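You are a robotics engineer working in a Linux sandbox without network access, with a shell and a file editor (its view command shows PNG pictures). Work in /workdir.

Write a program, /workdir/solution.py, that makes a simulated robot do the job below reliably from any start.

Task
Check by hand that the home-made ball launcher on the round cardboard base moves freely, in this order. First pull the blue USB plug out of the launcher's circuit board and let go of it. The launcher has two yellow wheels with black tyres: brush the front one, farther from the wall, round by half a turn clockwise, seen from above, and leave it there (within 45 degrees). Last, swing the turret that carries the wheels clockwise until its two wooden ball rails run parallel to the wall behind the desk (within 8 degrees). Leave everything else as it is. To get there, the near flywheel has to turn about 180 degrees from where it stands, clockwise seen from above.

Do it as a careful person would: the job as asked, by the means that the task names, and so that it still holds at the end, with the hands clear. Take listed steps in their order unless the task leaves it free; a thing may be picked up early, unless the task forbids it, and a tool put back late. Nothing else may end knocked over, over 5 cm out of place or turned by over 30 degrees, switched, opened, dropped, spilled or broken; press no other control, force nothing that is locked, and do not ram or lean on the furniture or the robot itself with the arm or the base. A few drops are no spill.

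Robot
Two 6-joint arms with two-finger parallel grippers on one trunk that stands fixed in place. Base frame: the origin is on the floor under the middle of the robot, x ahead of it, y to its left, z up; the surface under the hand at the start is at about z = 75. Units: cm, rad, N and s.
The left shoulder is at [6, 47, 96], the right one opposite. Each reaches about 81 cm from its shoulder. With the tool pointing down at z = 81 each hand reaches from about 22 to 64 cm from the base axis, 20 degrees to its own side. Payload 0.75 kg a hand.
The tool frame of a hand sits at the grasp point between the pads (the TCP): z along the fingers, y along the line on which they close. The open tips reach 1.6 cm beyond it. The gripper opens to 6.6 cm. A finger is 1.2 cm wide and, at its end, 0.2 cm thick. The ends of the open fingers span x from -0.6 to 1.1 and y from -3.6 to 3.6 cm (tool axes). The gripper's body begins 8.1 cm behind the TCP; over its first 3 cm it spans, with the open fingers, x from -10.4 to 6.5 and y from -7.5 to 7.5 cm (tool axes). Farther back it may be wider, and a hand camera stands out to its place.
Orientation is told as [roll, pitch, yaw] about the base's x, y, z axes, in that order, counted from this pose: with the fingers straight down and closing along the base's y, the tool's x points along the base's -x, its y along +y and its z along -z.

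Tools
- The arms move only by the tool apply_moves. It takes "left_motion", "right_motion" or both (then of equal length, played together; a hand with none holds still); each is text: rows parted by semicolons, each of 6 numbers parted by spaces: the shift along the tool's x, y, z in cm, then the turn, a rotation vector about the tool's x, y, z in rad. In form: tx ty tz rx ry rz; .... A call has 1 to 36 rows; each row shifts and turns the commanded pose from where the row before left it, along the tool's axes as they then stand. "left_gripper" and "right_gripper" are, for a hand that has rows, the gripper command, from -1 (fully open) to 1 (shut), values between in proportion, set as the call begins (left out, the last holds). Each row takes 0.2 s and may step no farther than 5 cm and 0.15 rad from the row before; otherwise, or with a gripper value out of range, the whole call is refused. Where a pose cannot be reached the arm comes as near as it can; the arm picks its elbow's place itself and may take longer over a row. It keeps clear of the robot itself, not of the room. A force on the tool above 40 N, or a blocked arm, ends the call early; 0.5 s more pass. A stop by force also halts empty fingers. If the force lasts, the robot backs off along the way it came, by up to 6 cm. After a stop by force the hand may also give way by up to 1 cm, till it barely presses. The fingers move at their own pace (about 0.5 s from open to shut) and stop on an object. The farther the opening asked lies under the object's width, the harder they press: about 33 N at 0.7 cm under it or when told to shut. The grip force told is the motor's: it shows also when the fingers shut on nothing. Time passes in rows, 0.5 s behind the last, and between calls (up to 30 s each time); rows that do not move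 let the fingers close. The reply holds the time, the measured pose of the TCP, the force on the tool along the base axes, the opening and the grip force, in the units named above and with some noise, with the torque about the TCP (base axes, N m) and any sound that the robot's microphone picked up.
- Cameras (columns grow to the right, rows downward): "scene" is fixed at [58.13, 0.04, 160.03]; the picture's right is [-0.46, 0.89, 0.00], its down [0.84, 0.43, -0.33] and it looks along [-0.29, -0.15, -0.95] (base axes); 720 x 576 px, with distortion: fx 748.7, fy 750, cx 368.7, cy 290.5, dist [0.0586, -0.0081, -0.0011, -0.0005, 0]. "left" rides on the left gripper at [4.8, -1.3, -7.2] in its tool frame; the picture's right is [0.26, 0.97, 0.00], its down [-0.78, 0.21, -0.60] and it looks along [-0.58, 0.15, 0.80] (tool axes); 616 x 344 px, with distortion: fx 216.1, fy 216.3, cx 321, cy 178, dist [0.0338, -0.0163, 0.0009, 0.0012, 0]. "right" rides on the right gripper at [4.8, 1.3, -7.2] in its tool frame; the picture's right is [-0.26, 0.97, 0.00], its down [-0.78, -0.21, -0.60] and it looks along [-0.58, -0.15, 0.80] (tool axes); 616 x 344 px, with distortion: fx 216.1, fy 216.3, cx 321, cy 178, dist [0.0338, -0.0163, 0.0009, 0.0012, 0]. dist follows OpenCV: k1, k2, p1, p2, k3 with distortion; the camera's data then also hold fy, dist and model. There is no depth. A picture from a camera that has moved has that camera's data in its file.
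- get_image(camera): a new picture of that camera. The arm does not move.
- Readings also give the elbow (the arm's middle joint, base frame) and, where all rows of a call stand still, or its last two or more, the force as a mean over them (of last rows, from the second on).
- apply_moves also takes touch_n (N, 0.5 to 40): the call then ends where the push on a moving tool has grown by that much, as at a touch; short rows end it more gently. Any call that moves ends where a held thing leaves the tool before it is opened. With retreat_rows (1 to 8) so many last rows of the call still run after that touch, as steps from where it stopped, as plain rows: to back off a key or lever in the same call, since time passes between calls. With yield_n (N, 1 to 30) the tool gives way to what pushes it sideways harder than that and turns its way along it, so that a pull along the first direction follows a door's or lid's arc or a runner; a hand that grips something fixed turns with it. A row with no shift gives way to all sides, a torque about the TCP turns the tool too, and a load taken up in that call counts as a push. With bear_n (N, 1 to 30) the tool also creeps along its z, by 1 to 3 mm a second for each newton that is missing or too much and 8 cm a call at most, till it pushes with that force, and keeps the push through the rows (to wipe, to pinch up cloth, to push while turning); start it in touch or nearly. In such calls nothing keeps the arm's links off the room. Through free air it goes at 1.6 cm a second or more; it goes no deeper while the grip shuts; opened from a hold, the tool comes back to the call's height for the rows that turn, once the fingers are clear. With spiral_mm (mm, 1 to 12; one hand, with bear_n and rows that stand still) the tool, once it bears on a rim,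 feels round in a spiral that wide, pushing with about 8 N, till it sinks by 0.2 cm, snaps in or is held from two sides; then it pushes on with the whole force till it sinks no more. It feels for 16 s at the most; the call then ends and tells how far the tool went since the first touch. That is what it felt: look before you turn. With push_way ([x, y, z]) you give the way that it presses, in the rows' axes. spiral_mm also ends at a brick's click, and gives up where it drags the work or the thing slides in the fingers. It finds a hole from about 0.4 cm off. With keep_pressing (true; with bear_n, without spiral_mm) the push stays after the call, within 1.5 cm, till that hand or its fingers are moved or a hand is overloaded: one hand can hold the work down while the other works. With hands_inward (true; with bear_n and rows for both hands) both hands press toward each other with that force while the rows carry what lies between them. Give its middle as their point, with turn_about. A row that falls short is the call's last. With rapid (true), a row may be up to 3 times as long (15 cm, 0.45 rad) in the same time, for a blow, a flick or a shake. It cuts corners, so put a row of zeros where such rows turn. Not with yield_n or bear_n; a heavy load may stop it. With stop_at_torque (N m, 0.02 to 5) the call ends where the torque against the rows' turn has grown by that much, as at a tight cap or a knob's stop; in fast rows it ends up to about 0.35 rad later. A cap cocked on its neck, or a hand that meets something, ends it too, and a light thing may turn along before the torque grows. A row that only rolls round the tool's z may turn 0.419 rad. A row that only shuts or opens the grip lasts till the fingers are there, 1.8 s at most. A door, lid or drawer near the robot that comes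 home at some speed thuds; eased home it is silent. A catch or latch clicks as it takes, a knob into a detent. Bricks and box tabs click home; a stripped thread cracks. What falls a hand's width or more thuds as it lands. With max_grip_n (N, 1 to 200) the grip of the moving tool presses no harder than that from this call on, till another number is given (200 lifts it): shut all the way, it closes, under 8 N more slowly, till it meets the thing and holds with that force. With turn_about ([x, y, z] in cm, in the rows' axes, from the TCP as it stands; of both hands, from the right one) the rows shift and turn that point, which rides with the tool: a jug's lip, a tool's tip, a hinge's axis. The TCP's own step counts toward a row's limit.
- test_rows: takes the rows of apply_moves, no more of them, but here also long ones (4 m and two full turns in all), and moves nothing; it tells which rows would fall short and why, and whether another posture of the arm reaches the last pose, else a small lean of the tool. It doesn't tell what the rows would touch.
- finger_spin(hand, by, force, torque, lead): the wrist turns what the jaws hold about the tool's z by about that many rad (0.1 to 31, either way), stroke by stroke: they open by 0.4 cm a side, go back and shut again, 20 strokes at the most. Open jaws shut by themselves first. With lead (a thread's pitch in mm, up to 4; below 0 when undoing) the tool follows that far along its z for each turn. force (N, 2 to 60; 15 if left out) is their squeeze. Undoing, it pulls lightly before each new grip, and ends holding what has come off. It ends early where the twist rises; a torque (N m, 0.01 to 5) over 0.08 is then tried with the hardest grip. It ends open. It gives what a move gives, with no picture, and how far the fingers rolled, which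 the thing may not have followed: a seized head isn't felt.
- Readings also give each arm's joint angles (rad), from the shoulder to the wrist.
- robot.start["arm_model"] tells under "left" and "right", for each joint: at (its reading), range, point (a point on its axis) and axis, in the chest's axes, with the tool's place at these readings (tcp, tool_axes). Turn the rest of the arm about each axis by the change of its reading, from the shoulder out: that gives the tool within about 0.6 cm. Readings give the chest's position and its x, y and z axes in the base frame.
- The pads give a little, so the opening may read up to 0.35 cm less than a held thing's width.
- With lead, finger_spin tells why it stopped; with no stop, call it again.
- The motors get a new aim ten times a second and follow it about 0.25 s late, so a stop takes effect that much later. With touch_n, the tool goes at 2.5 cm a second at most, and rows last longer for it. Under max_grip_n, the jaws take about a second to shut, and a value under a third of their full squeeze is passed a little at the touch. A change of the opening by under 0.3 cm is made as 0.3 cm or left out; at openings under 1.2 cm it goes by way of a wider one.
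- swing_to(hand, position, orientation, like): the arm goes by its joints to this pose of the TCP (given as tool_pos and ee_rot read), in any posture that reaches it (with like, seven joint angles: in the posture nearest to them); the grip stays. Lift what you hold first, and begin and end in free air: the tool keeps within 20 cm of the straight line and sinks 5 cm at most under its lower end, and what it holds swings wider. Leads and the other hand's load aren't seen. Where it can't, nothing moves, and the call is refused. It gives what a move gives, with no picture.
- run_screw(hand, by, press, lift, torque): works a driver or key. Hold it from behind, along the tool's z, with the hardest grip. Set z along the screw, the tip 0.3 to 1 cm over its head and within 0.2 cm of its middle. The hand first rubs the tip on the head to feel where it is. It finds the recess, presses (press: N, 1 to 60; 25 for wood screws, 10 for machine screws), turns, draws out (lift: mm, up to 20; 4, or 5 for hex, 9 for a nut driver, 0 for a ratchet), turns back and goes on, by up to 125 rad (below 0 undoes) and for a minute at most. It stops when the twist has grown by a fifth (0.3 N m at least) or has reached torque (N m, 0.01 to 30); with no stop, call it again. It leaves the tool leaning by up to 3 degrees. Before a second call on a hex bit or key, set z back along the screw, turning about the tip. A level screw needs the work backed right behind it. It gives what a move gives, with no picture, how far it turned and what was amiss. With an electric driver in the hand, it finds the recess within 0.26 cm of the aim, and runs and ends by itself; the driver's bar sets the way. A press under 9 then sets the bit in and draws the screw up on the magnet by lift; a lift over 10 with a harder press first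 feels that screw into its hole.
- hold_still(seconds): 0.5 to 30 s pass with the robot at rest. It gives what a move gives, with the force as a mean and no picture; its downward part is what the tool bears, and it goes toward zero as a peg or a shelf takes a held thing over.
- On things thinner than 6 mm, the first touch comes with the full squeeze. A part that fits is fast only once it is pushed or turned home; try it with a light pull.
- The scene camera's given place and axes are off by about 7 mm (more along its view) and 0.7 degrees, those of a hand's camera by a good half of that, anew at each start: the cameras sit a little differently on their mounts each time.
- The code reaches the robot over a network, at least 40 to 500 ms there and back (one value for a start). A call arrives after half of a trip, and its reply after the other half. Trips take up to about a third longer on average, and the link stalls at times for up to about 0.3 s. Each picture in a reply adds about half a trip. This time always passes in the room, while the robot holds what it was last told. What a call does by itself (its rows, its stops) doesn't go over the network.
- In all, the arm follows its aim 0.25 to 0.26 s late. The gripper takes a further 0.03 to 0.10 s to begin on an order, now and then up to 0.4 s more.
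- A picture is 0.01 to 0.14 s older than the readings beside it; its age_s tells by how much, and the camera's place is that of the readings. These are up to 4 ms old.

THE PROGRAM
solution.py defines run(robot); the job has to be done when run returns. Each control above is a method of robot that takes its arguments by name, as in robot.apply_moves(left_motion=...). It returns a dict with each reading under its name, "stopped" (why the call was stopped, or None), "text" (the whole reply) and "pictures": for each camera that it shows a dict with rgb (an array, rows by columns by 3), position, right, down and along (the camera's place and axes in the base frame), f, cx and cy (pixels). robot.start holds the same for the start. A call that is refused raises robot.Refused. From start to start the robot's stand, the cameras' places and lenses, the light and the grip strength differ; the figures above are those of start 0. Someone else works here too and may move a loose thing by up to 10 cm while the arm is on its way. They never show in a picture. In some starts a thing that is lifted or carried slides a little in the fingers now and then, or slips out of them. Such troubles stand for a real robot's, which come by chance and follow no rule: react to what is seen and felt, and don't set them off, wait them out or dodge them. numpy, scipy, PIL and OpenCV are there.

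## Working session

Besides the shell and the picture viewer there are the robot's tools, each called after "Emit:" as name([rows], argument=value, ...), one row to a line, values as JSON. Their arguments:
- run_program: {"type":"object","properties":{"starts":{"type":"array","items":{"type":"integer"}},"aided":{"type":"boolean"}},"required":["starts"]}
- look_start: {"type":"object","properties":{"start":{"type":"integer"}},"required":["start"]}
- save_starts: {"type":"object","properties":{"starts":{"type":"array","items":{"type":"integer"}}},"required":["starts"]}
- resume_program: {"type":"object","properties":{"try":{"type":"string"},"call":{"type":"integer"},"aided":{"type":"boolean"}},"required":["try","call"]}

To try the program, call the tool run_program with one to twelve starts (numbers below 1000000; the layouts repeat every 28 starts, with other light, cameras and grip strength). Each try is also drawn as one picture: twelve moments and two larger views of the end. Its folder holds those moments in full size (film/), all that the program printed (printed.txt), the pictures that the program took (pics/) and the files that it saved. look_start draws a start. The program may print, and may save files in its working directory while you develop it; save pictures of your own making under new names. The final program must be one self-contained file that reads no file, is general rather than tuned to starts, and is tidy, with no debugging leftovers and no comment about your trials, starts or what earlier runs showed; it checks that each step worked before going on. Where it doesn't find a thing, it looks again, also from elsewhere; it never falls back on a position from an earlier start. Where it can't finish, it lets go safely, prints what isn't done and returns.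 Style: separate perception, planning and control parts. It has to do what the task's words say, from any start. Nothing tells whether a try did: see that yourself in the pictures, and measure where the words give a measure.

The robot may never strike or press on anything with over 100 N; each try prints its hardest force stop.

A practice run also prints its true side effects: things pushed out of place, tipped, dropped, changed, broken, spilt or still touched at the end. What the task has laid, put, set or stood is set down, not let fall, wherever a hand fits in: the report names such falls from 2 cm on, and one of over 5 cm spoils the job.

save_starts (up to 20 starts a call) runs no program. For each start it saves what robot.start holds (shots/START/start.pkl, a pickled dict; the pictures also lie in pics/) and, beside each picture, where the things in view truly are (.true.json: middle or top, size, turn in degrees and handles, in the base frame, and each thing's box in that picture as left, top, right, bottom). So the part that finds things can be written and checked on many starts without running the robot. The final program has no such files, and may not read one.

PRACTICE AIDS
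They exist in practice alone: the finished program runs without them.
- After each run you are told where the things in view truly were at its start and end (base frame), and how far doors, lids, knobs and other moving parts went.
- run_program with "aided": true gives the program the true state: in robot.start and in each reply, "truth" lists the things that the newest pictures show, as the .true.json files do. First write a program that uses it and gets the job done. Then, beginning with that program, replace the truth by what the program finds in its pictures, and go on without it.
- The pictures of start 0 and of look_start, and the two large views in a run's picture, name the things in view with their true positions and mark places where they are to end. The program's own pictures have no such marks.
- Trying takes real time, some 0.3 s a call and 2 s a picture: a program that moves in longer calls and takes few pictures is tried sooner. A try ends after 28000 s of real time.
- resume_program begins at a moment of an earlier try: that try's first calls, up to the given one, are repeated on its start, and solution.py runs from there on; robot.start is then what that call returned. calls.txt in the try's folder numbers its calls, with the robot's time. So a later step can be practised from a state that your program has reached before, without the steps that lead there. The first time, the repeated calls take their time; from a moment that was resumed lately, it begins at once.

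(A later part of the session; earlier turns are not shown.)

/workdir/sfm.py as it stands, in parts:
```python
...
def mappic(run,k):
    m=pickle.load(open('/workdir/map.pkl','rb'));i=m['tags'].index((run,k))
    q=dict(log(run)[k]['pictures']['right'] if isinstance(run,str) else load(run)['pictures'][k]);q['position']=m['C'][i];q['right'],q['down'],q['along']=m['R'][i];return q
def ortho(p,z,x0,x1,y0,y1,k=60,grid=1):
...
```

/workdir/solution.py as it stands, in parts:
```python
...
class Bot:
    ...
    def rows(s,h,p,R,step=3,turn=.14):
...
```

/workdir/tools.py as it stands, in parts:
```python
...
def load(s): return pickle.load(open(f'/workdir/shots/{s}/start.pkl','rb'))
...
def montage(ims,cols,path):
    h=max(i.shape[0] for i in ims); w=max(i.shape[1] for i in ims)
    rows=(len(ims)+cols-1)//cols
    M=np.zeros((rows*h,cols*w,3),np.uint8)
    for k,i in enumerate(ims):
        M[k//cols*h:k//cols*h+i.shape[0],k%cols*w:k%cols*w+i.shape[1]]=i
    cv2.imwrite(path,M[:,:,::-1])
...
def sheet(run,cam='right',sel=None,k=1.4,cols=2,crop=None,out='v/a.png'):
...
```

View /workdir/v/a.png

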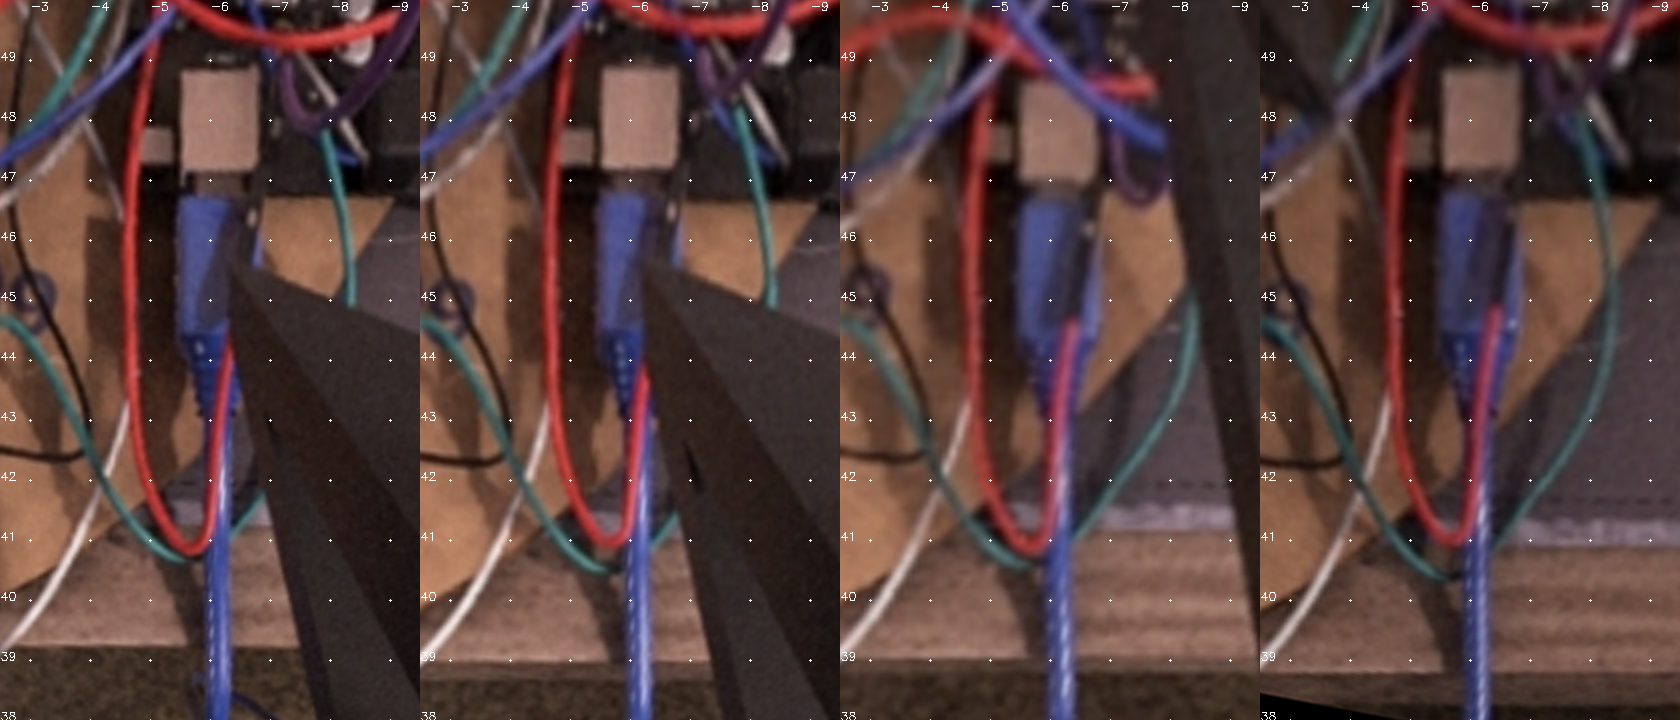

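View /workdir/v/b.png

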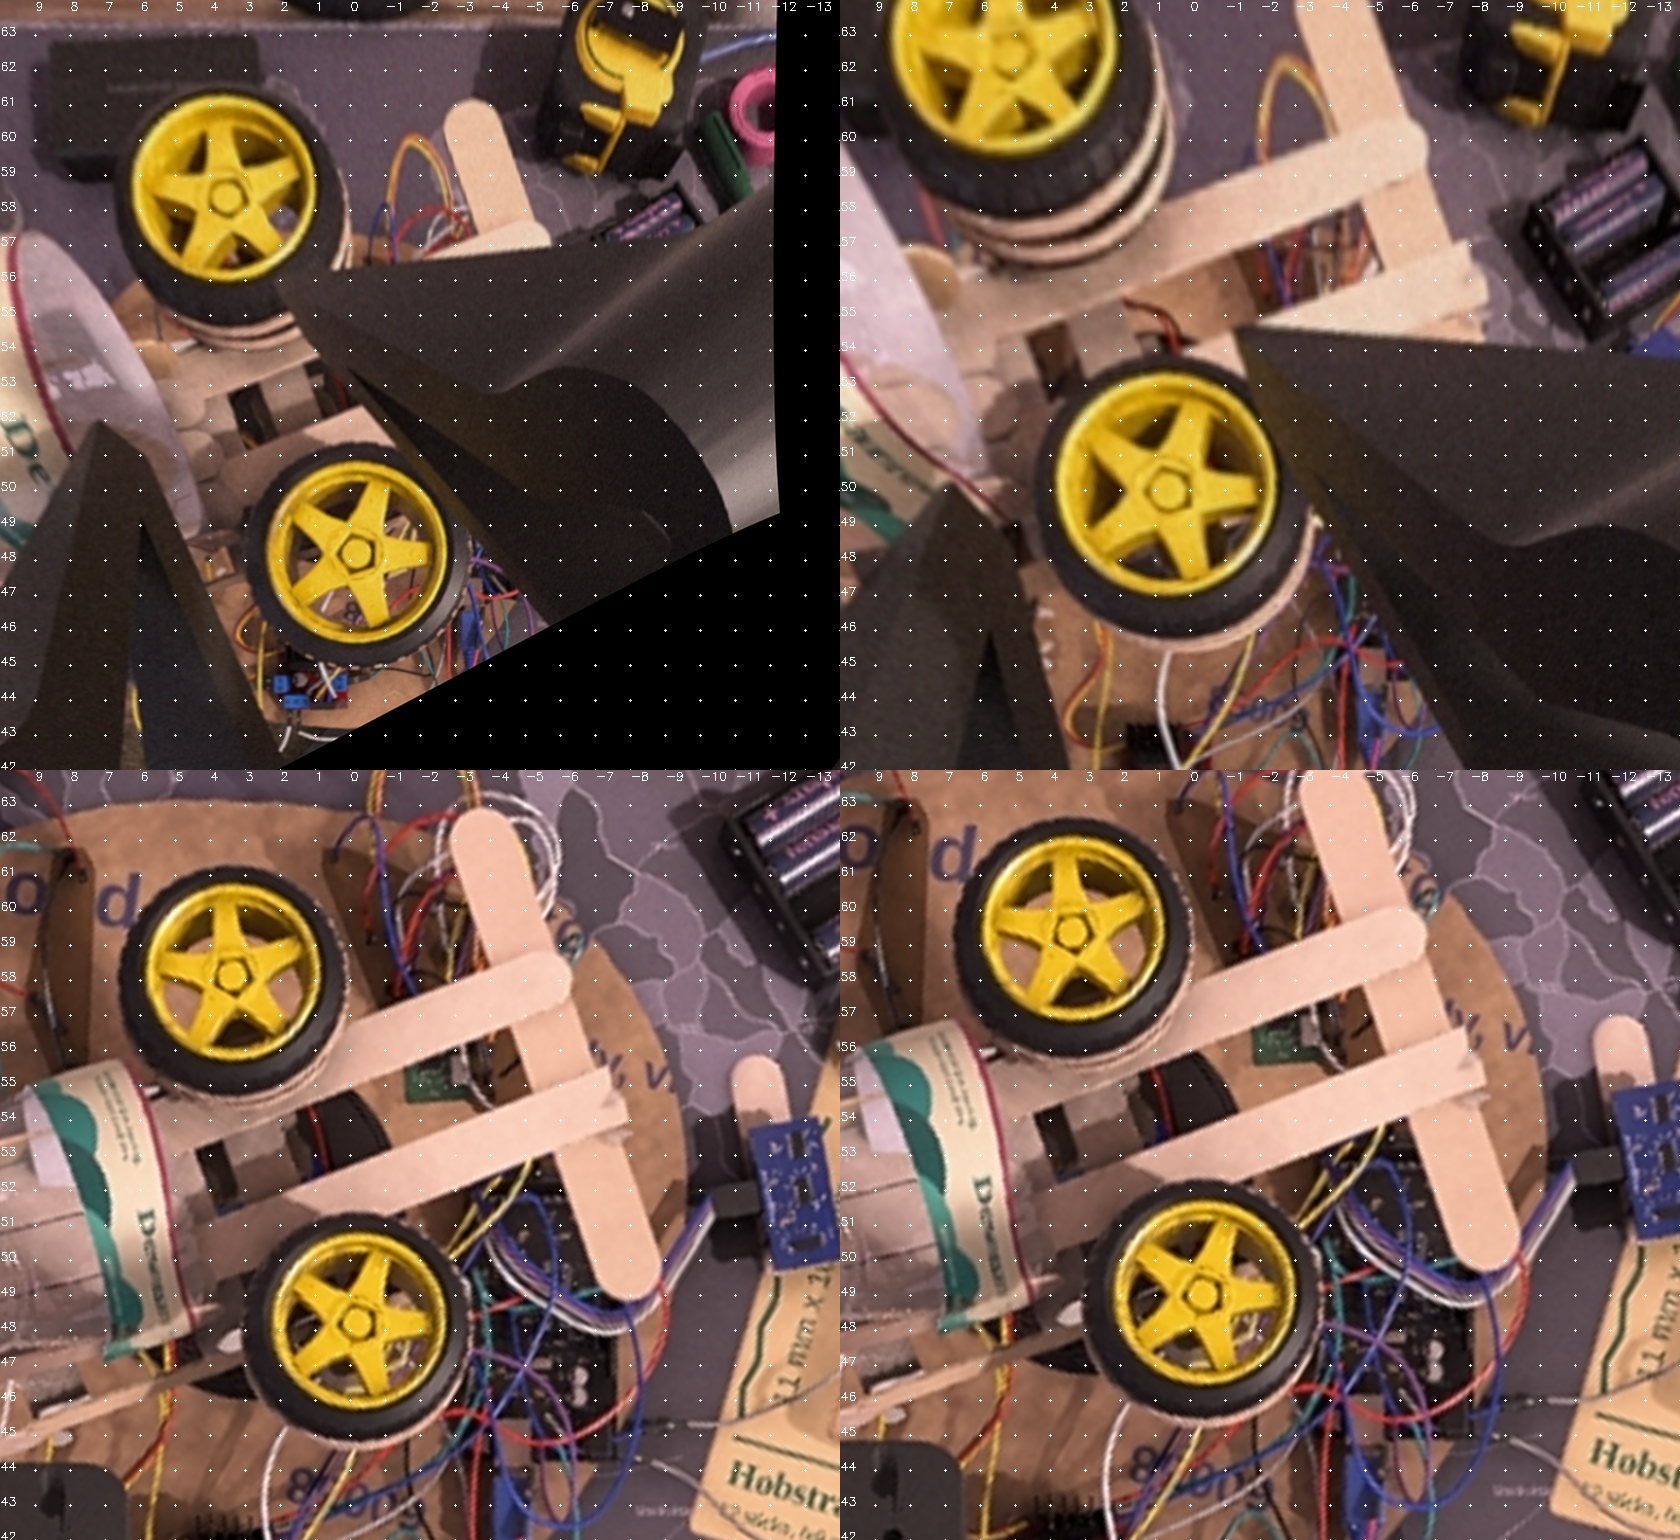

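```bash
cd /workdir; cat > lib1.py <<'E'
import numpy as np, pickle, cv2
from scipy.spatial.transform import Rotation as Rot
from scipy.optimize import least_squares
np.set_printoptions(precision=2,suppress=True,linewidth=170)
R0=np.diag([-1.,1.,-1.])
def rpy(r): return Rot.from_euler('xyz',r).as_matrix()@R0
def ori(tilt=0,yaw=0,spin=0):
    return Rot.from_euler('z',yaw,degrees=True).as_matrix()@Rot.from_euler('y',-tilt,degrees=True).as_matrix()@R0@Rot.from_euler('z',spin,degrees=True).as_matrix()
def fk(m,q):
    R=np.eye(3); t=np.zeros(3)
    for i in (0,1,3,4,5,6):
        a=np.array(m['axis'][i]); p=np.array(m['point'][i])
        Q=Rot.from_rotvec(a/np.linalg.norm(a)*(q[i]-m['at'][i])).as_matrix()
        t=t+R@(p-Q@p); R=R@Q
    return R@np.array(m['tcp'])+t+[0,0,96.02],Rot.from_matrix(R@np.array(m['tool_axes']).T).as_matrix()
def ik(m,p,R,q0):
    def f(x):
        P,O=fk(m,np.insert(x,2,0)); return np.r_[P-p,20*Rot.from_matrix(O@R.T).as_rotvec()]
    r=least_squares(f,np.delete(q0,2),method='lm'); return np.insert(r.x,2,0)
class Bot:
    def __init__(s,robot,am=None):
        s.r=robot; s.last=robot.start; s.am=am or robot.start['arm_model']; s.log=[]
        s.d={'left':np.zeros(7),'right':np.radians([1.32,.75,0,-.84,-5.72,.71,-.95])}; s.dp={'left':np.zeros(3),'right':np.array([.15,.3,0])}
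    def read(s,h): return np.array(s.last[h+'_tool_pos'],float),rpy(s.last[h+'_ee_rot'])
    def q(s,h): return np.array(s.last[h+'_joint angles'])
    def pose(s,h):
        P,O=fk(s.am[h],s.q(h)+s.d[h]); return P+s.dp[h],O
    def path(s,h,pts,grip=None,step=3,turn=.14,hold=0,**kw):
        q=s.q(h); p0,Ra=fk(s.am[h],q); rows=[]
        for p,R in pts:
            q=ik(s.am[h],np.array(p)-s.dp[h],R,q+s.d[h])-s.d[h]; p1,Rb=fk(s.am[h],q)
            rv=Rot.from_matrix(Ra.T@Rb).as_rotvec()
            n=max(1,int(np.ceil(max(np.linalg.norm(p1-p0)/step,np.linalg.norm(rv)/turn))))
            for k in range(n): rows.append(np.r_[(Ra@Rot.from_rotvec(rv*k/n).as_matrix()).T@(p1-p0)/n,rv/n])
            p0,Ra=p1,Rb
        s.play(h,rows+[np.zeros(6)]*hold,grip,**kw); s.tell(h,p,R)
    def play(s,h,rows,grip=None,**kw):
        for i in range(0,len(rows),36):
            a={h+'_motion':';'.join(' '.join('%.4f'%x for x in r) for r in rows[i:i+36])}
            if grip is not None: a[h+'_gripper']=grip
            s.last=s.r.apply_moves(**a,**kw); s.log.append(s.last)
            if s.last['stopped']: break
    def tell(s,h,p=None,R=None):
        q,Q=s.pose(h); L=s.last
        print('t%.1f'%L['time'],h[0],'at',q,'err',q-p if p is not None else '',np.round(np.degrees(Rot.from_matrix(Q@R.T).as_rotvec()),1) if R is not None else '','F',L[h+'_ft_force'],'w',L[h+'_gripper_width'],L[h+'_finger_force'],L['stopped'] or '',[l for l in L['text'].split('\n') if 'sound' in l.lower() or 'heard' in l.lower()] or '')
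    def go(s,h,p,R=None,tries=1,**kw):
        if R is None: R=s.pose(h)[1]
        for k in range(tries):
            s.path(h,[(p,R)],**kw)
            if np.linalg.norm(s.pose(h)[0]-p)<.12 or s.last['stopped']: break
    def by(s,h,d,n=1,**kw):
        s.play(h,[np.r_[s.read(h)[1].T@np.array(d,float)/n,0,0,0]]*n,**kw); s.tell(h)
    def grip(s,h,g,**kw): s.play(h,[np.zeros(6)]*3,g,**kw); s.tell(h)
    def pic(s,c):
        r=s.r.get_image(camera=c); s.log.append(r)
        print('   pic',c,[(t['name'],t['centre'],t.get('now',(t.get('yaw'),t.get('tilt')))) for t in r.get('truth',[]) if t['name'] in('usb plug','near flywheel','launcher turret','ball launcher')])
        return r['pictures'][c]
    def save(s): pickle.dump(s.log,open('log.pkl','wb'))
E
cat lib1.py > solution.py; cat >> solution.py <<'E'
def run(robot):
    b=Bot(robot)
    b.go('left',[25,28,108],ori())
    b.path('right',[([36,-14,97],ori(30)),([36,-12,94],ori(50,0,-90)),([36,-10,92],ori(55,0,-180))],grip=0.05)
    O=ori(50,0,-180)
    b.go('right',[40,-5.9,83],O,tries=2)
    b.pic('right')
    b.go('right',[43.5,-5.9,79.5],O,tries=3,step=1)
    b.pic('right')
    b.go('right',[44.7,-5.9,77.6],O,tries=2,step=.5)
    b.pic('right');b.pic('scene')
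    b.grip('right',1)
    b.pic('right')
    for k in range(5):
        b.by('right',[-.6,0,0],3)
        b.pic('right')
    b.by('right',[0,0,-.4],2)
    b.grip('right',0.1)
    b.pic('right')
    b.by('right',[-1,0,4],4)
    b.pic('right');b.pic('scene')
    b.go('right',[38,-6,88],ori(60,0,-180))
    b.pic('right')
    b.save()
E
```

```text
(no output)
```

Emit:
run_program(starts=[0], aided=true)

```text
start 0: the program ran to its end; ended at 32 s after 31 calls; force stops 0; side effects: none; picture: runs/005_start0/film.png
truly, at the start (base frame, cm): usb plug middle [45.3, -5.9, 76.7], turned -90.0 degrees; near flywheel middle [48.1, 0.1, 90.0], turned to -0.0 degrees (shut 0.0, open 360.0); launcher turret middle [49.3, 12.1, 97.4], turned to 20.0 degrees (shut 0.0, open 30.0); jumper wire middle [46.5, -5.7, 83.3]; jumper wire middle [47.0, -6.9, 83.2]; jumper wire middle [47.9, -0.2, 81.0]; jumper wire middle [37.3, 7.7, 74.6]; jumper wire middle [42.9, 6.5, 76.6]; hot glue stick middle [51.8, -23.9, 76.3], turned -16.0 degrees; hot glue stick middle [52.1, -22.7, 76.3], turned -16.0 degrees; jumper wire middle [37.0, 8.6, 74.1]; hot glue stick middle [52.4, -21.5, 76.3], turned -16.0 degrees; far flywheel middle [58.0, 3.6, 90.2], turned to -0.0 degrees (shut 0.0, open 360.0); jumper wire middle [42.5, 10.1, 75.9]; jumper wire middle [49.6, -16.1, 76.2]; jumper wire middle [45.2, -14.2, 75.5]
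truly, at the end (base frame, cm): usb plug middle [43.1, -5.7, 76.7], turned -89.0 degrees; near flywheel middle [46.4, 0.4, 90.0], turned to 1.6 degrees (shut 0.0, open 360.0); launcher turret middle [49.1, 12.2, 97.4], turned to 18.1 degrees (shut 0.0, open 30.0); jumper wire middle [44.2, -5.2, 83.3]; jumper wire middle [44.6, -6.5, 83.1]; jumper wire middle [42.0, -4.9, 77.7]; jumper wire middle [41.3, -4.3, 76.3]; jumper wire middle [46.2, 0.0, 81.0]; jumper wire middle [41.8, -1.2, 75.8]; jumper wire middle [42.3, -13.7, 75.4]; sensor lead middle [50.9, -8.8, 77.9]; sensor lead middle [51.1, -8.9, 78.0]; sensor lead middle [51.3, -8.9, 78.0]; sensor lead middle [51.5, -8.9, 78.0]; jumper wire middle [46.5, -15.9, 76.3]; jumper wire middle [41.9, 7.3, 76.6]
truly, parts that move: near flywheel turns from 0 (shut) to 360 (open) degrees: -0 at the start, -0 to 1.6 on the way, 1.6 at the end; launcher turret turns from 0 (shut) to 30 (open) degrees: 20 at the start, 18.1 to 20.2 on the way, 18.1 at the end; far flywheel turns from 0 (shut) to 360 (open) degrees: -0 at the start, -0 to -0 on the way, -0 at the end
0, 90)), ('near flywheel', [48.1, 0.1, 90.0], -0.0), ('launcher turret', [49.3, 12.1, 97.4], 20.0)]
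   pic scene [('usb plug', [45.3, -5.9, 76.7], (-90.0, 90)), ('near flywheel', [48.1, 0.1, 90.0], -0.0), ('launcher turret', [49.3, 12.1, 97.4], 20.0)]
t17.8 r at [45.06 -5.69 77.78] err   F [1.0, 4.3, 4.2] w 1.25 32.8  
   pic right [('usb plug', [45.4, -5.6, 76.7], (-88.0, 91)), ('near flywheel', [48.2, 0.4, 90.0], 0.0), ('launcher turret', [49.4, 12.4, 97.4], 20.2)]
t19.3 r at [45.   -5.69 77.76] err   F [14.3, 15.0, -0.1] w 1.25 32.8  
   pic right [('usb plug', [45.4, -5.6, 76.7], (-88.0, 91)), ('near flywheel', [48.2, 0.4, 90.0], 0.0), ('launcher turret', [49.4, 12.4, 97.4], 20.2)]
t20.8 r at [44.56 -5.79 77.74] err   F [14.5, 13.8, -0.6] w 1.25 33.2  
   pic right [('usb plug', [44.8, -5.6, 76.7], (-88.0, 91)), ('near flywheel', [47.8, 0.4, 90.0], 0.4), ('launcher turret', [49.4, 12.4, 97.4], 19.7)]
t22.2 r at [43.92 -5.73 77.76] err   F [14.6, 14.0, 0.0] w 1.25 33.4  
   pic right [('usb plug', [44.3, -5.7, 76.7], (-88.0, 91)), ('near flywheel', [47.4, 0.4, 90.0], 0.5), ('launcher turret', [49.3, 12.3, 97.4], 19.5)]
t23.7 r at [43.46 -5.74 77.76] err   F [14.5, 13.8, -0.7] w 1.25 33.0  
   pic right [('usb plug', [43.8, -5.7, 76.7], (-88.0, 92)), ('near flywheel', [47.0, 0.4, 90.0], 1.1), ('launcher turret', [49.2, 12.3, 97.4], 19.0)]
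t25.2 r at [42.8  -5.73 77.72] err   F [14.6, 14.1, 1.1] w 1.21 32.8  
   pic right [('usb plug', [43.1, -5.7, 76.7], (-88.0, 92)), ('near flywheel', [46.5, 0.4, 90.0], 1.6), ('launcher turret', [49.2, 12.2, 97.4], 18.1)]
t26.4 r at [42.72 -5.73 77.71] err   F [11.4, 9.3, 2.9] w 1.21 32.4  
t27.9 r at [41.98 -5.49 77.46] err   F [1.5, 3.2, 2.0] w 2.92 0.1  
   pic right [('usb plug', [43.1, -5.7, 76.7], (-89.0, 92)), ('near flywheel', [46.4, 0.4, 90.0], 1.6), ('launcher turret', [49.1, 12.2, 97.4], 18.1)]
t29.5 r at [40.8  -5.98 79.66] err   F [8.5, 13.4, -10.1] w 2.92 0.1  
   pic right [('usb plug', [43.1, -5.7, 76.7], (-89.0, 92)), ('near flywheel', [46.4, 0.4, 90.0], 1.6), ('launcher turret', [49.1, 12.2, 97.4], 18.1)]
   pic scene [('usb plug', [43.1, -5.7, 76.7], (-89.0, 92)), ('near flywheel', [46.4, 0.4, 90.0], 1.6), ('launcher turret', [49.1, 12.2, 97.4], 18.1)]
t31.3 r at [38.02 -5.86 88.02] err [0.02 0.14 0.02] [-0.4 -0.  -0. ] F [8.1, 14.6, -8.4] w 2.92 0.0  
   pic right [('usb plug', [43.1, -5.7, 76.7], (-89.0, 92)), ('near flywheel', [46.4, 0.4, 90.0], 1.6), ('launcher turret', [49.1, 12.2, 97.4], 18.1)]
```

```bash
cd /workdir; cat runs/005*/printed.txt; python3 -c "
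from tools import *
sheet('005',sel=range(1,13),k=1.9,cols=4,crop=(200,30,440,270))"
```

```text
t2.2 l at [ 25.19  27.59 107.82] err [ 0.19 -0.41 -0.18] [-0.3 -0.1  0. ] F [7.9, -9.1, 3.5] w 6.59 0.0  
t9.0 r at [ 36.05 -10.22  92.2 ] err [ 0.05 -0.22  0.2 ] [ 0.3 -0.5 -0.5] F [-3.5, -12.2, 1.7] w 3.08 0.1  
t10.4 r at [39.81 -5.79 83.17] err [-0.19  0.11  0.17] [-0.4 -0.1  0.6] F [-7.1, -13.6, 4.7] w 3.08 0.0  
t11.3 r at [40.01 -5.88 82.83] err [ 0.01  0.02 -0.17] [-0.4  0.1  0.2] F [-7.9, -14.5, 4.5] w 3.08 0.2  
   pic right [('usb plug', [45.3, -5.9, 76.7], (-90.0, 90)), ('near flywheel', [48.1, 0.1, 90.0], -0.0), ('launcher turret', [49.3, 12.1, 97.4], 20.0)]
t13.2 r at [43.45 -5.97 79.52] err [-0.05 -0.07  0.02] [ 0.   0.1 -0.6] F [-8.1, -12.6, 6.4] w 3.08 0.0  
   pic right [('usb plug', [45.3, -5.9, 76.7], (-90.0, 90)), ('near flywheel', [48.1, 0.1, 90.0], -0.0), ('launcher turret', [49.3, 12.1, 97.4], 20.0)]
t15.0 r at [44.9  -5.95 77.58] err [ 0.2  -0.05 -0.02] [-0.1  0.1 -0.1] F [-9.2, -12.7, 7.2] w 3.08 0.1  
t15.9 r at [45.08 -5.69 77.82] err [0.38 0.21 0.22] [ 0.6 -0.6  0.1] F [1.1, 2.1, 3.5] w 3.08 0.1  
   pic right [('usb plug', [45.3, -5.9, 76.7], (-90.0, 90)), ('near flywheel', [48.1, 0.1, 90.0], -0.0), ('launcher turret', [49.3, 12.1, 97.4], 20.0)]
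   pic scene [('usb plug', [45.3, -5.9, 76.7], (-90.0, 90)), ('near flywheel', [48.1, 0.1, 90.0], -0.0), ('launcher turret', [49.3, 12.1, 97.4], 20.0)]
t17.8 r at [45.06 -5.69 77.78] err   F [1.0, 4.3, 4.2] w 1.25 32.8  
   pic right [('usb plug', [45.4, -5.6, 76.7], (-88.0, 91)), ('near flywheel', [48.2, 0.4, 90.0], 0.0), ('launcher turret', [49.4, 12.4, 97.4], 20.2)]
t19.3 r at [45.   -5.69 77.76] err   F [14.3, 15.0, -0.1] w 1.25 32.8  
   pic right [('usb plug', [45.4, -5.6, 76.7], (-88.0, 91)), ('near flywheel', [48.2, 0.4, 90.0], 0.0), ('launcher turret', [49.4, 12.4, 97.4], 20.2)]
t20.8 r at [44.56 -5.79 77.74] err   F [14.5, 13.8, -0.6] w 1.25 33.2  
   pic right [('usb plug', [44.8, -5.6, 76.7], (-88.0, 91)), ('near flywheel', [47.8, 0.4, 90.0], 0.4), ('launcher turret', [49.4, 12.4, 97.4], 19.7)]
t22.2 r at [43.92 -5.73 77.76] err   F [14.6, 14.0, 0.0] w 1.25 33.4  
   pic right [('usb plug', [44.3, -5.7, 76.7], (-88.0, 91)), ('near flywheel', [47.4, 0.4, 90.0], 0.5), ('launcher turret', [49.3, 12.3, 97.4], 19.5)]
t23.7 r at [43.46 -5.74 77.76] err   F [14.5, 13.8, -0.7] w 1.25 33.0  
   pic right [('usb plug', [43.8, -5.7, 76.7], (-88.0, 92)), ('near flywheel', [47.0, 0.4, 90.0], 1.1), ('launcher turret', [49.2, 12.3, 97.4], 19.0)]
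t25.2 r at [42.8  -5.73 77.72] err   F [14.6, 14.1, 1.1] w 1.21 32.8  
   pic right [('usb plug', [43.1, -5.7, 76.7], (-88.0, 92)), ('near flywheel', [46.5, 0.4, 90.0], 1.6), ('launcher turret', [49.2, 12.2, 97.4], 18.1)]
t26.4 r at [42.72 -5.73 77.71] err   F [11.4, 9.3, 2.9] w 1.21 32.4  
t27.9 r at [41.98 -5.49 77.46] err   F [1.5, 3.2, 2.0] w 2.92 0.1  
   pic right [('usb plug', [43.1, -5.7, 76.7], (-89.0, 92)), ('near flywheel', [46.4, 0.4, 90.0], 1.6), ('launcher turret', [49.1, 12.2, 97.4], 18.1)]
t29.5 r at [40.8  -5.98 79.66] err   F [8.5, 13.4, -10.1] w 2.92 0.1  
   pic right [('usb plug', [43.1, -5.7, 76.7], (-89.0, 92)), ('near flywheel', [46.4, 0.4, 90.0], 1.6), ('launcher turret', [49.1, 12.2, 97.4], 18.1)]
   pic scene [('usb plug', [43.1, -5.7, 76.7], (-89.0, 92)), ('near flywheel', [46.4, 0.4, 90.0], 1.6), ('launcher turret', [49.1, 12.2, 97.4], 18.1)]
t31.3 r at [38.02 -5.86 88.02] err [0.02 0.14 0.02] [-0.4 -0.  -0. ] F [8.1, 14.6, -8.4] w 2.92 0.0  
   pic right [('usb plug', [43.1, -5.7, 76.7], (-89.0, 92)), ('near flywheel', [46.4, 0.4, 90.0], 1.6), ('launcher turret', [49.1, 12.2, 97.4], 18.1)]
```

View /workdir/v/a.png

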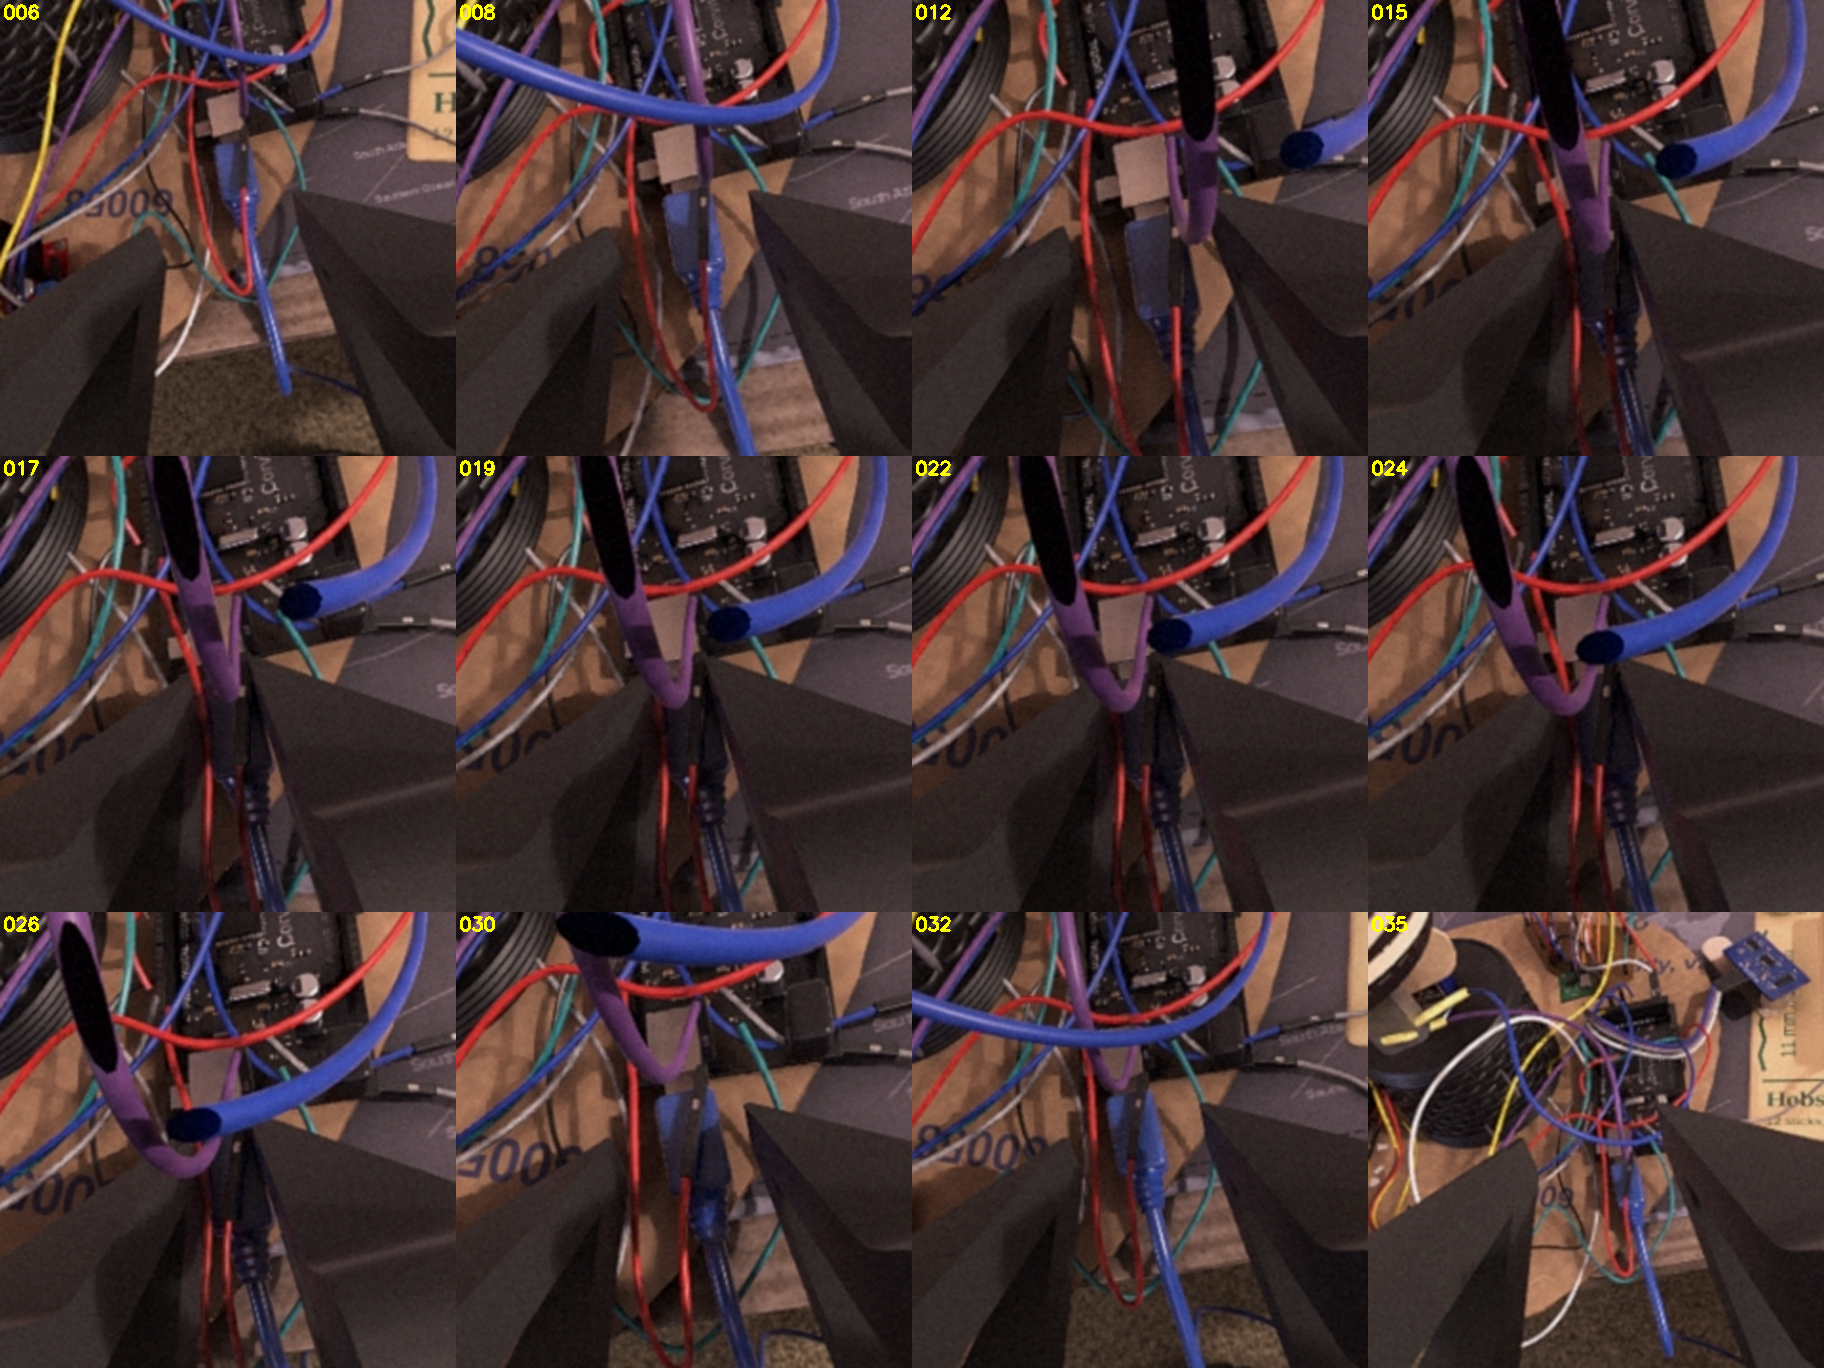

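```bash
cd /workdir; python3 -c "
from sfm import *
montage([ortho(mappic(*k),75.7,33,73,-14,30,19,2) for k in((6,'scene'),(18,'scene'),(5,'scene'),(26,'scene'))],2,'v/a.png')
m=pickle.load(open('map.pkl','rb'));X=m['X'][np.bincount(m['pi'],minlength=len(m['X']))>=4]
k=(X[:,0]<56)&(X[:,1]>5)&(X[:,1]<35)&(X[:,2]>78)
print(np.round(X[k][np.argsort(X[k][:,1])][::4],1).tolist())
"
```

```text
[[48.3, 5.0, 94.1], [49.9, 5.5, 80.9], [48.0, 5.7, 90.7], [43.5, 6.2, 78.0], [55.5, 6.4, 89.4], [47.5, 6.4, 92.5], [51.4, 6.7, 96.6], [50.5, 6.8, 96.6], [51.3, 6.9, 96.4], [49.8, 7.4, 96.4], [52.7, 7.9, 95.9], [46.5, 9.9, 88.3], [55.8, 14.7, 78.8]]
```

View /workdir/v/a.png

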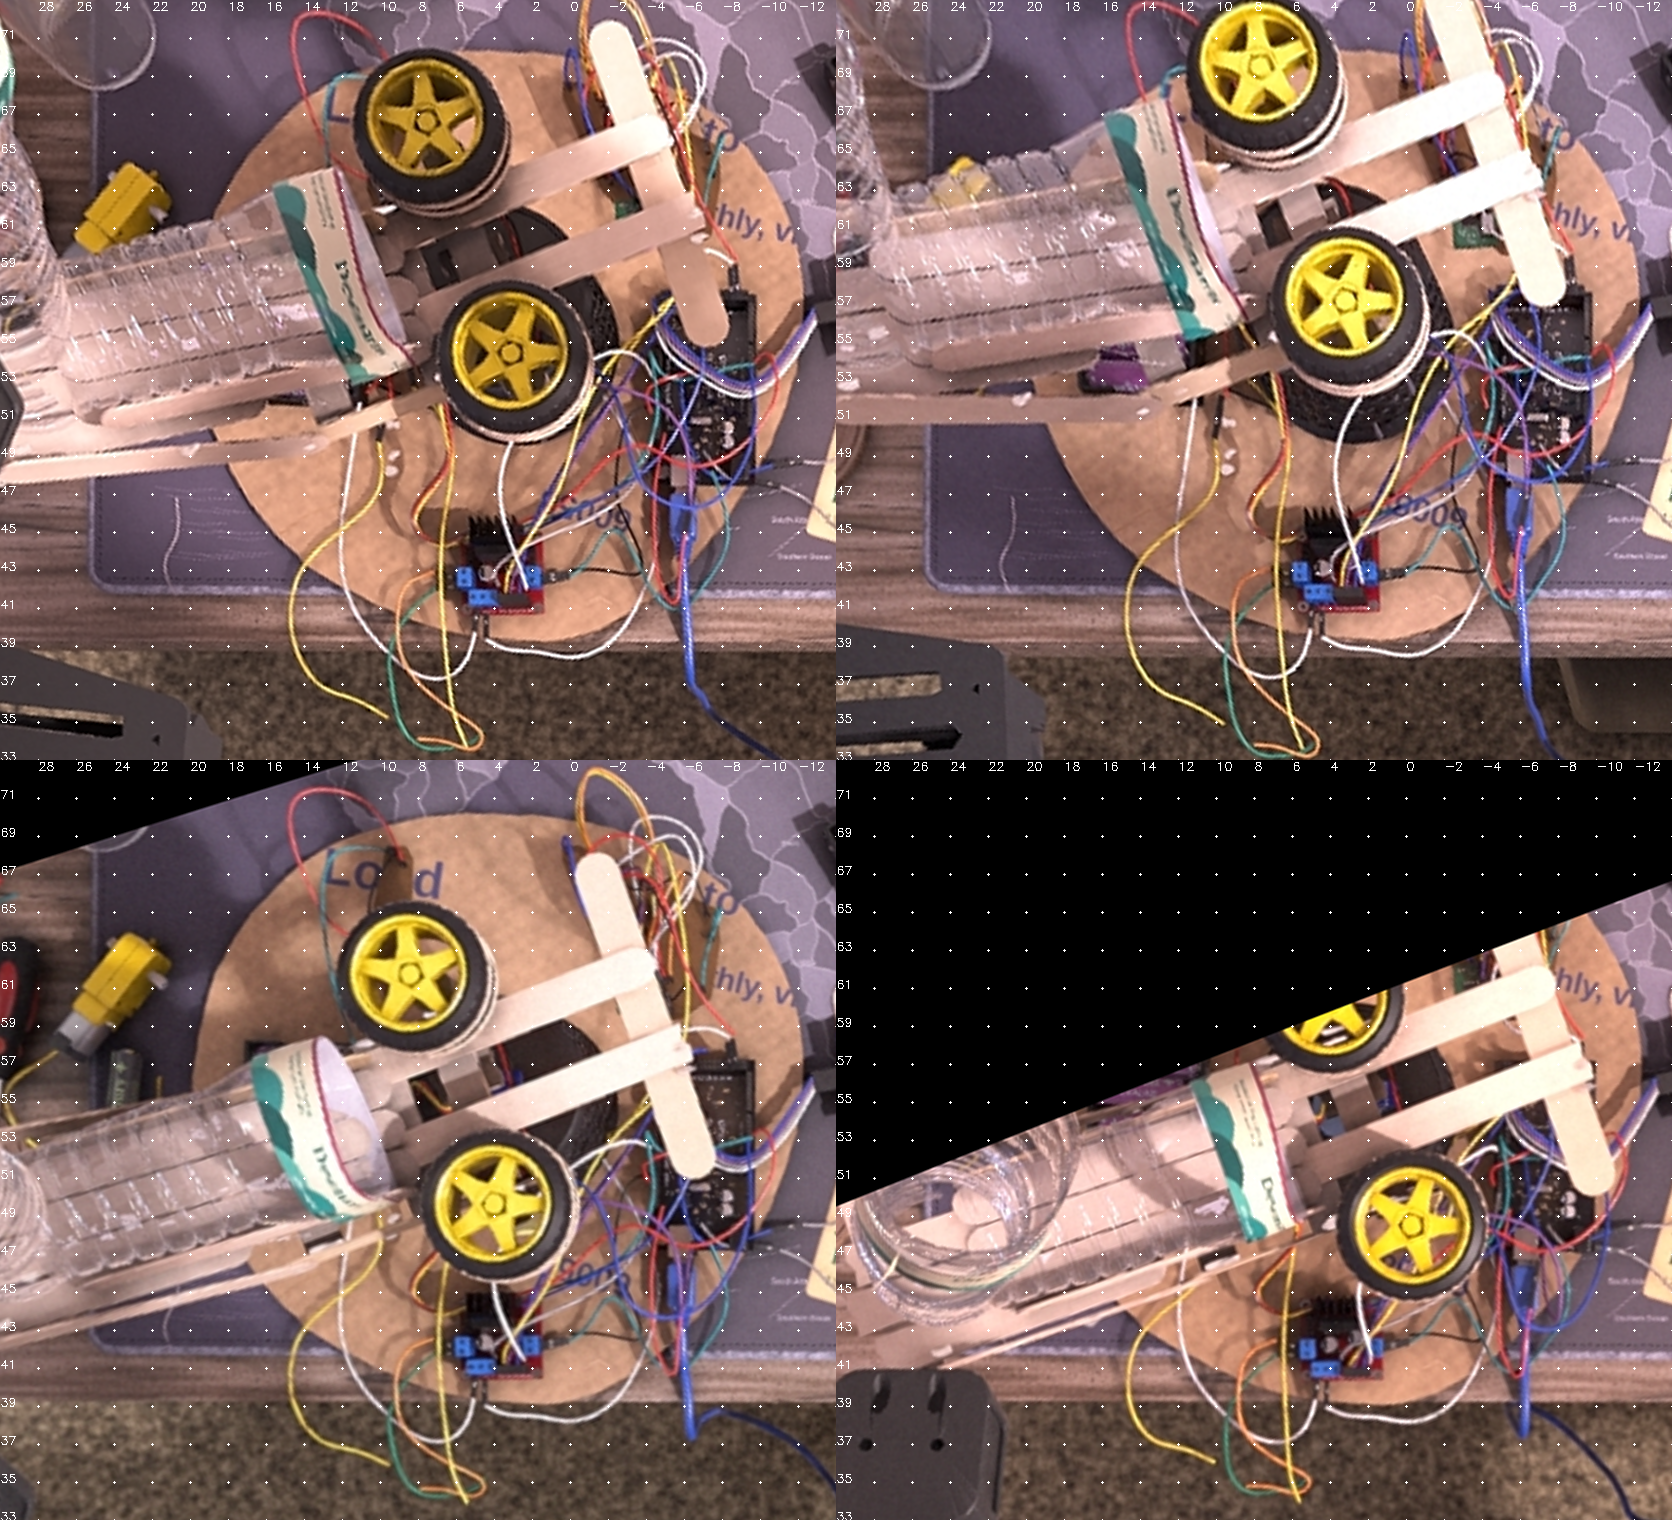

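```bash
cd /workdir; cat lib1.py > solution.py; cat >> solution.py <<'E'
def run(robot):
    b=Bot(robot)
    b.path('left',[([28,14,102],ori(30)),([30,14,98],ori(50,0,90)),([33,12,92],ori(60,0,180))],grip=-1)
    b.pic('left')
    b.go('left',[36,13,85],ori(55,0,180))
    b.pic('left')
    b.go('left',[40,14,81],ori(55,0,180),grip=1)
    b.pic('left');b.pic('scene')
    b.go('left',[30,20,92],ori(55,0,180))
    b.path('right',[([36,-14,99],ori(30)),([36,-12,97],ori(50,0,-90)),([38,-8,97],ori(50,20,-180))],grip=-1)
    O=ori(45,35,-180)
    tip=O@np.array([-.6,0,1.6])
    W=np.array([48.1,.1,91.3]);r=2.6
    at=lambda a,h=0:W+[r*np.cos(np.radians(a)),r*np.sin(np.radians(a)),h]-tip
    b.go('right',W+[0,0,4]-tip,O,tries=2)
    b.pic('right')
    b.go('right',at(290,1.5),O,tries=2,grip=1)
    b.pic('right')
    for k in range(8):
        b.by('right',[0,0,-.3])
    b.pic('right');b.pic('scene')
    for a in range(290,110,-30):
        rows=[np.r_[b.read('right')[1].T@(at(x-10)-at(x)),0,0,0] for x in(a,a-10,a-20)]
        b.play('right',rows);b.tell('right',at(a-30),O)
        b.pic('right')
    b.by('right',[0,0,4],4)
    b.grip('right',-1)
    b.pic('right')
    b.go('right',[36,-12,98],O)
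    b.save()
E
```

```text
(no output)
```

Emit:
run_program(starts=[0], aided=true)

```text
start 0: the program ran to its end; ended at 45 s after 41 calls; force stops 0; side effects: none; picture: runs/006_start0/film.png
truly, at the start (base frame, cm): usb plug middle [45.3, -5.9, 76.7], turned -90.0 degrees; near flywheel middle [48.1, 0.1, 90.0], turned to -0.0 degrees (shut 0.0, open 360.0); launcher turret middle [49.3, 12.1, 97.4], turned to 20.0 degrees (shut 0.0, open 30.0); jumper wire middle [46.5, -5.7, 83.3]; jumper wire middle [47.0, -6.9, 83.2]; jumper wire middle [47.9, -0.2, 81.0]; jumper wire middle [37.3, 7.7, 74.6]; jumper wire middle [42.9, 6.5, 76.6]; hot glue stick middle [51.8, -23.9, 76.3], turned -16.0 degrees; hot glue stick middle [52.1, -22.7, 76.3], turned -16.0 degrees; jumper wire middle [37.0, 8.6, 74.1]; hot glue stick middle [52.4, -21.5, 76.3], turned -16.0 degrees; far flywheel middle [58.0, 3.6, 90.2], turned to -0.0 degrees (shut 0.0, open 360.0); jumper wire middle [42.5, 10.1, 75.9]; jumper wire middle [49.6, -16.1, 76.2]; jumper wire middle [45.2, -14.2, 75.5]
truly, at the end (base frame, cm): usb plug middle [45.3, -5.9, 76.7], turned -90.0 degrees; near flywheel middle [48.0, 0.3, 90.0], turned to -70.7 degrees (shut 0.0, open 360.0); launcher turret middle [49.7, 12.3, 97.4], turned to 17.6 degrees (shut 0.0, open 30.0); jumper wire middle [46.3, -5.5, 83.3]; jumper wire middle [46.9, -6.8, 83.1]; jumper wire middle [41.8, 12.7, 75.2]; jumper wire middle [37.0, 8.6, 74.1]; jumper wire middle [37.3, 7.7, 74.6]; string of hot glue middle [44.2, 21.3, 75.3], turned -90.0 degrees; jumper wire middle [42.5, 10.1, 75.9]; jumper wire middle [42.9, 6.5, 76.6]; jumper wire middle [44.2, -5.0, 77.6]; jumper wire middle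 [47.9, -0.2, 81.0]; jumper wire middle [43.4, -4.9, 76.3]; jumper wire middle [45.3, -14.2, 75.5]; jumper wire middle [43.6, -1.9, 75.8]
truly, parts that move: near flywheel turns from 0 (shut) to 360 (open) degrees: -0 at the start, -70.7 to -0 on the way, -70.7 at the end; launcher turret turns from 0 (shut) to 30 (open) degrees: 20 at the start, 17.6 to 20 on the way, 17.6 at the end; far flywheel turns from 0 (shut) to 360 (open) degrees: -0 at the start, -0.1 to -0 on the way, -0.1 at the end
ene [('usb plug', [45.3, -5.9, 76.7], (-90.0, 90)), ('near flywheel', [48.1, 0.1, 90.0], -0.0), ('launcher turret', [49.3, 12.1, 97.4], 20.0), ('ball launcher', [55.0, 3.8, 79.9], (-92.0, 0))]
t31.8 r at [47.57 -2.97 92.57] err [ 0.5  -0.1  -0.28] [ 0.7 -0.3  0.3] F [12.3, 13.4, 3.8] w 0.0 25.6  
   pic right [('usb plug', [45.3, -5.9, 76.7], (-90.0, 90)), ('near flywheel', [48.1, 0.1, 90.0], -18.8), ('launcher turret', [49.3, 12.1, 97.4], 20.0), ('ball launcher', [55.0, 3.8, 79.9], (-92.0, 0))]
t33.2 r at [46.34 -2.41 92.46] err [ 0.49 -0.11 -0.39] [ 0.8 -0.3  0.3] F [11.0, 12.1, 1.3] w 0.0 25.8  
   pic right [('usb plug', [45.3, -5.9, 76.7], (-90.0, 90)), ('near flywheel', [48.0, 0.3, 90.0], -42.4), ('launcher turret', [49.7, 12.3, 97.4], 17.9), ('ball launcher', [55.0, 3.8, 79.9], (-92.0, 0))]
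t34.7 r at [45.24 -1.55 92.58] err [ 0.16 -0.35 -0.28] [ 0.9 -0.4  0.4] F [-3.2, -8.6, -1.2] w 0.0 25.4  
   pic right [('usb plug', [45.3, -5.9, 76.7], (-90.0, 90)), ('near flywheel', [48.0, 0.3, 90.0], -69.3), ('launcher turret', [49.7, 12.3, 97.4], 17.6), ('ball launcher', [55.0, 3.8, 79.9], (-92.0, 0))]
t36.2 r at [45.05 -0.23 93.03] err [ 0.09 -0.37  0.18] [ 1.1 -0.7  0.3] F [-10.4, -16.0, 0.1] w 0.0 25.6  
   pic right [('usb plug', [45.3, -5.9, 76.7], (-90.0, 90)), ('near flywheel', [48.0, 0.3, 90.0], -70.7), ('launcher turret', [49.7, 12.3, 97.4], 17.6), ('ball launcher', [55.0, 3.8, 79.9], (-92.0, 0))]
t37.6 r at [45.66  0.91 93.06] err [ 0.13 -0.46  0.2 ] [ 1.2 -0.7 -0.1] F [-10.8, -17.6, 0.2] w 0.0 26.3  
   pic right [('usb plug', [45.3, -5.9, 76.7], (-90.0, 90)), ('near flywheel', [48.0, 0.3, 90.0], -70.7), ('launcher turret', [49.7, 12.3, 97.4], 17.6), ('ball launcher', [55.0, 3.8, 79.9], (-92.0, 0))]
t39.1 r at [46.5   1.95 93.03] err [-0.13 -0.19  0.17] [ 1.1 -0.6  0. ] F [-12.4, -16.7, -0.8] w 0.0 25.5  
   pic right [('usb plug', [45.3, -5.9, 76.7], (-90.0, 90)), ('near flywheel', [48.0, 0.3, 90.0], -70.7), ('launcher turret', [49.7, 12.3, 97.4], 17.6), ('ball launcher', [55.0, 3.8, 79.9], (-92.0, 0))]
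t40.7 r at [46.58  1.79 94.23] err   F [-1.0, -0.9, -9.3] w 0.0 25.8  
t42.4 r at [46.6   1.82 94.45] err   F [-1.8, 0.2, -9.2] w 6.59 0.1  
   pic right [('usb plug', [45.3, -5.9, 76.7], (-90.0, 90)), ('near flywheel', [48.0, 0.3, 90.0], -70.7), ('launcher turret', [49.7, 12.3, 97.4], 17.6), ('ball launcher', [55.0, 3.8, 79.9], (-92.0, 0))]
t44.5 r at [ 36.27 -12.05  98.98] err [ 0.27 -0.05  0.98] [ 1.2 -1.2 -0.8] F [9.0, 11.9, 0.2] w 6.59 0.0
```

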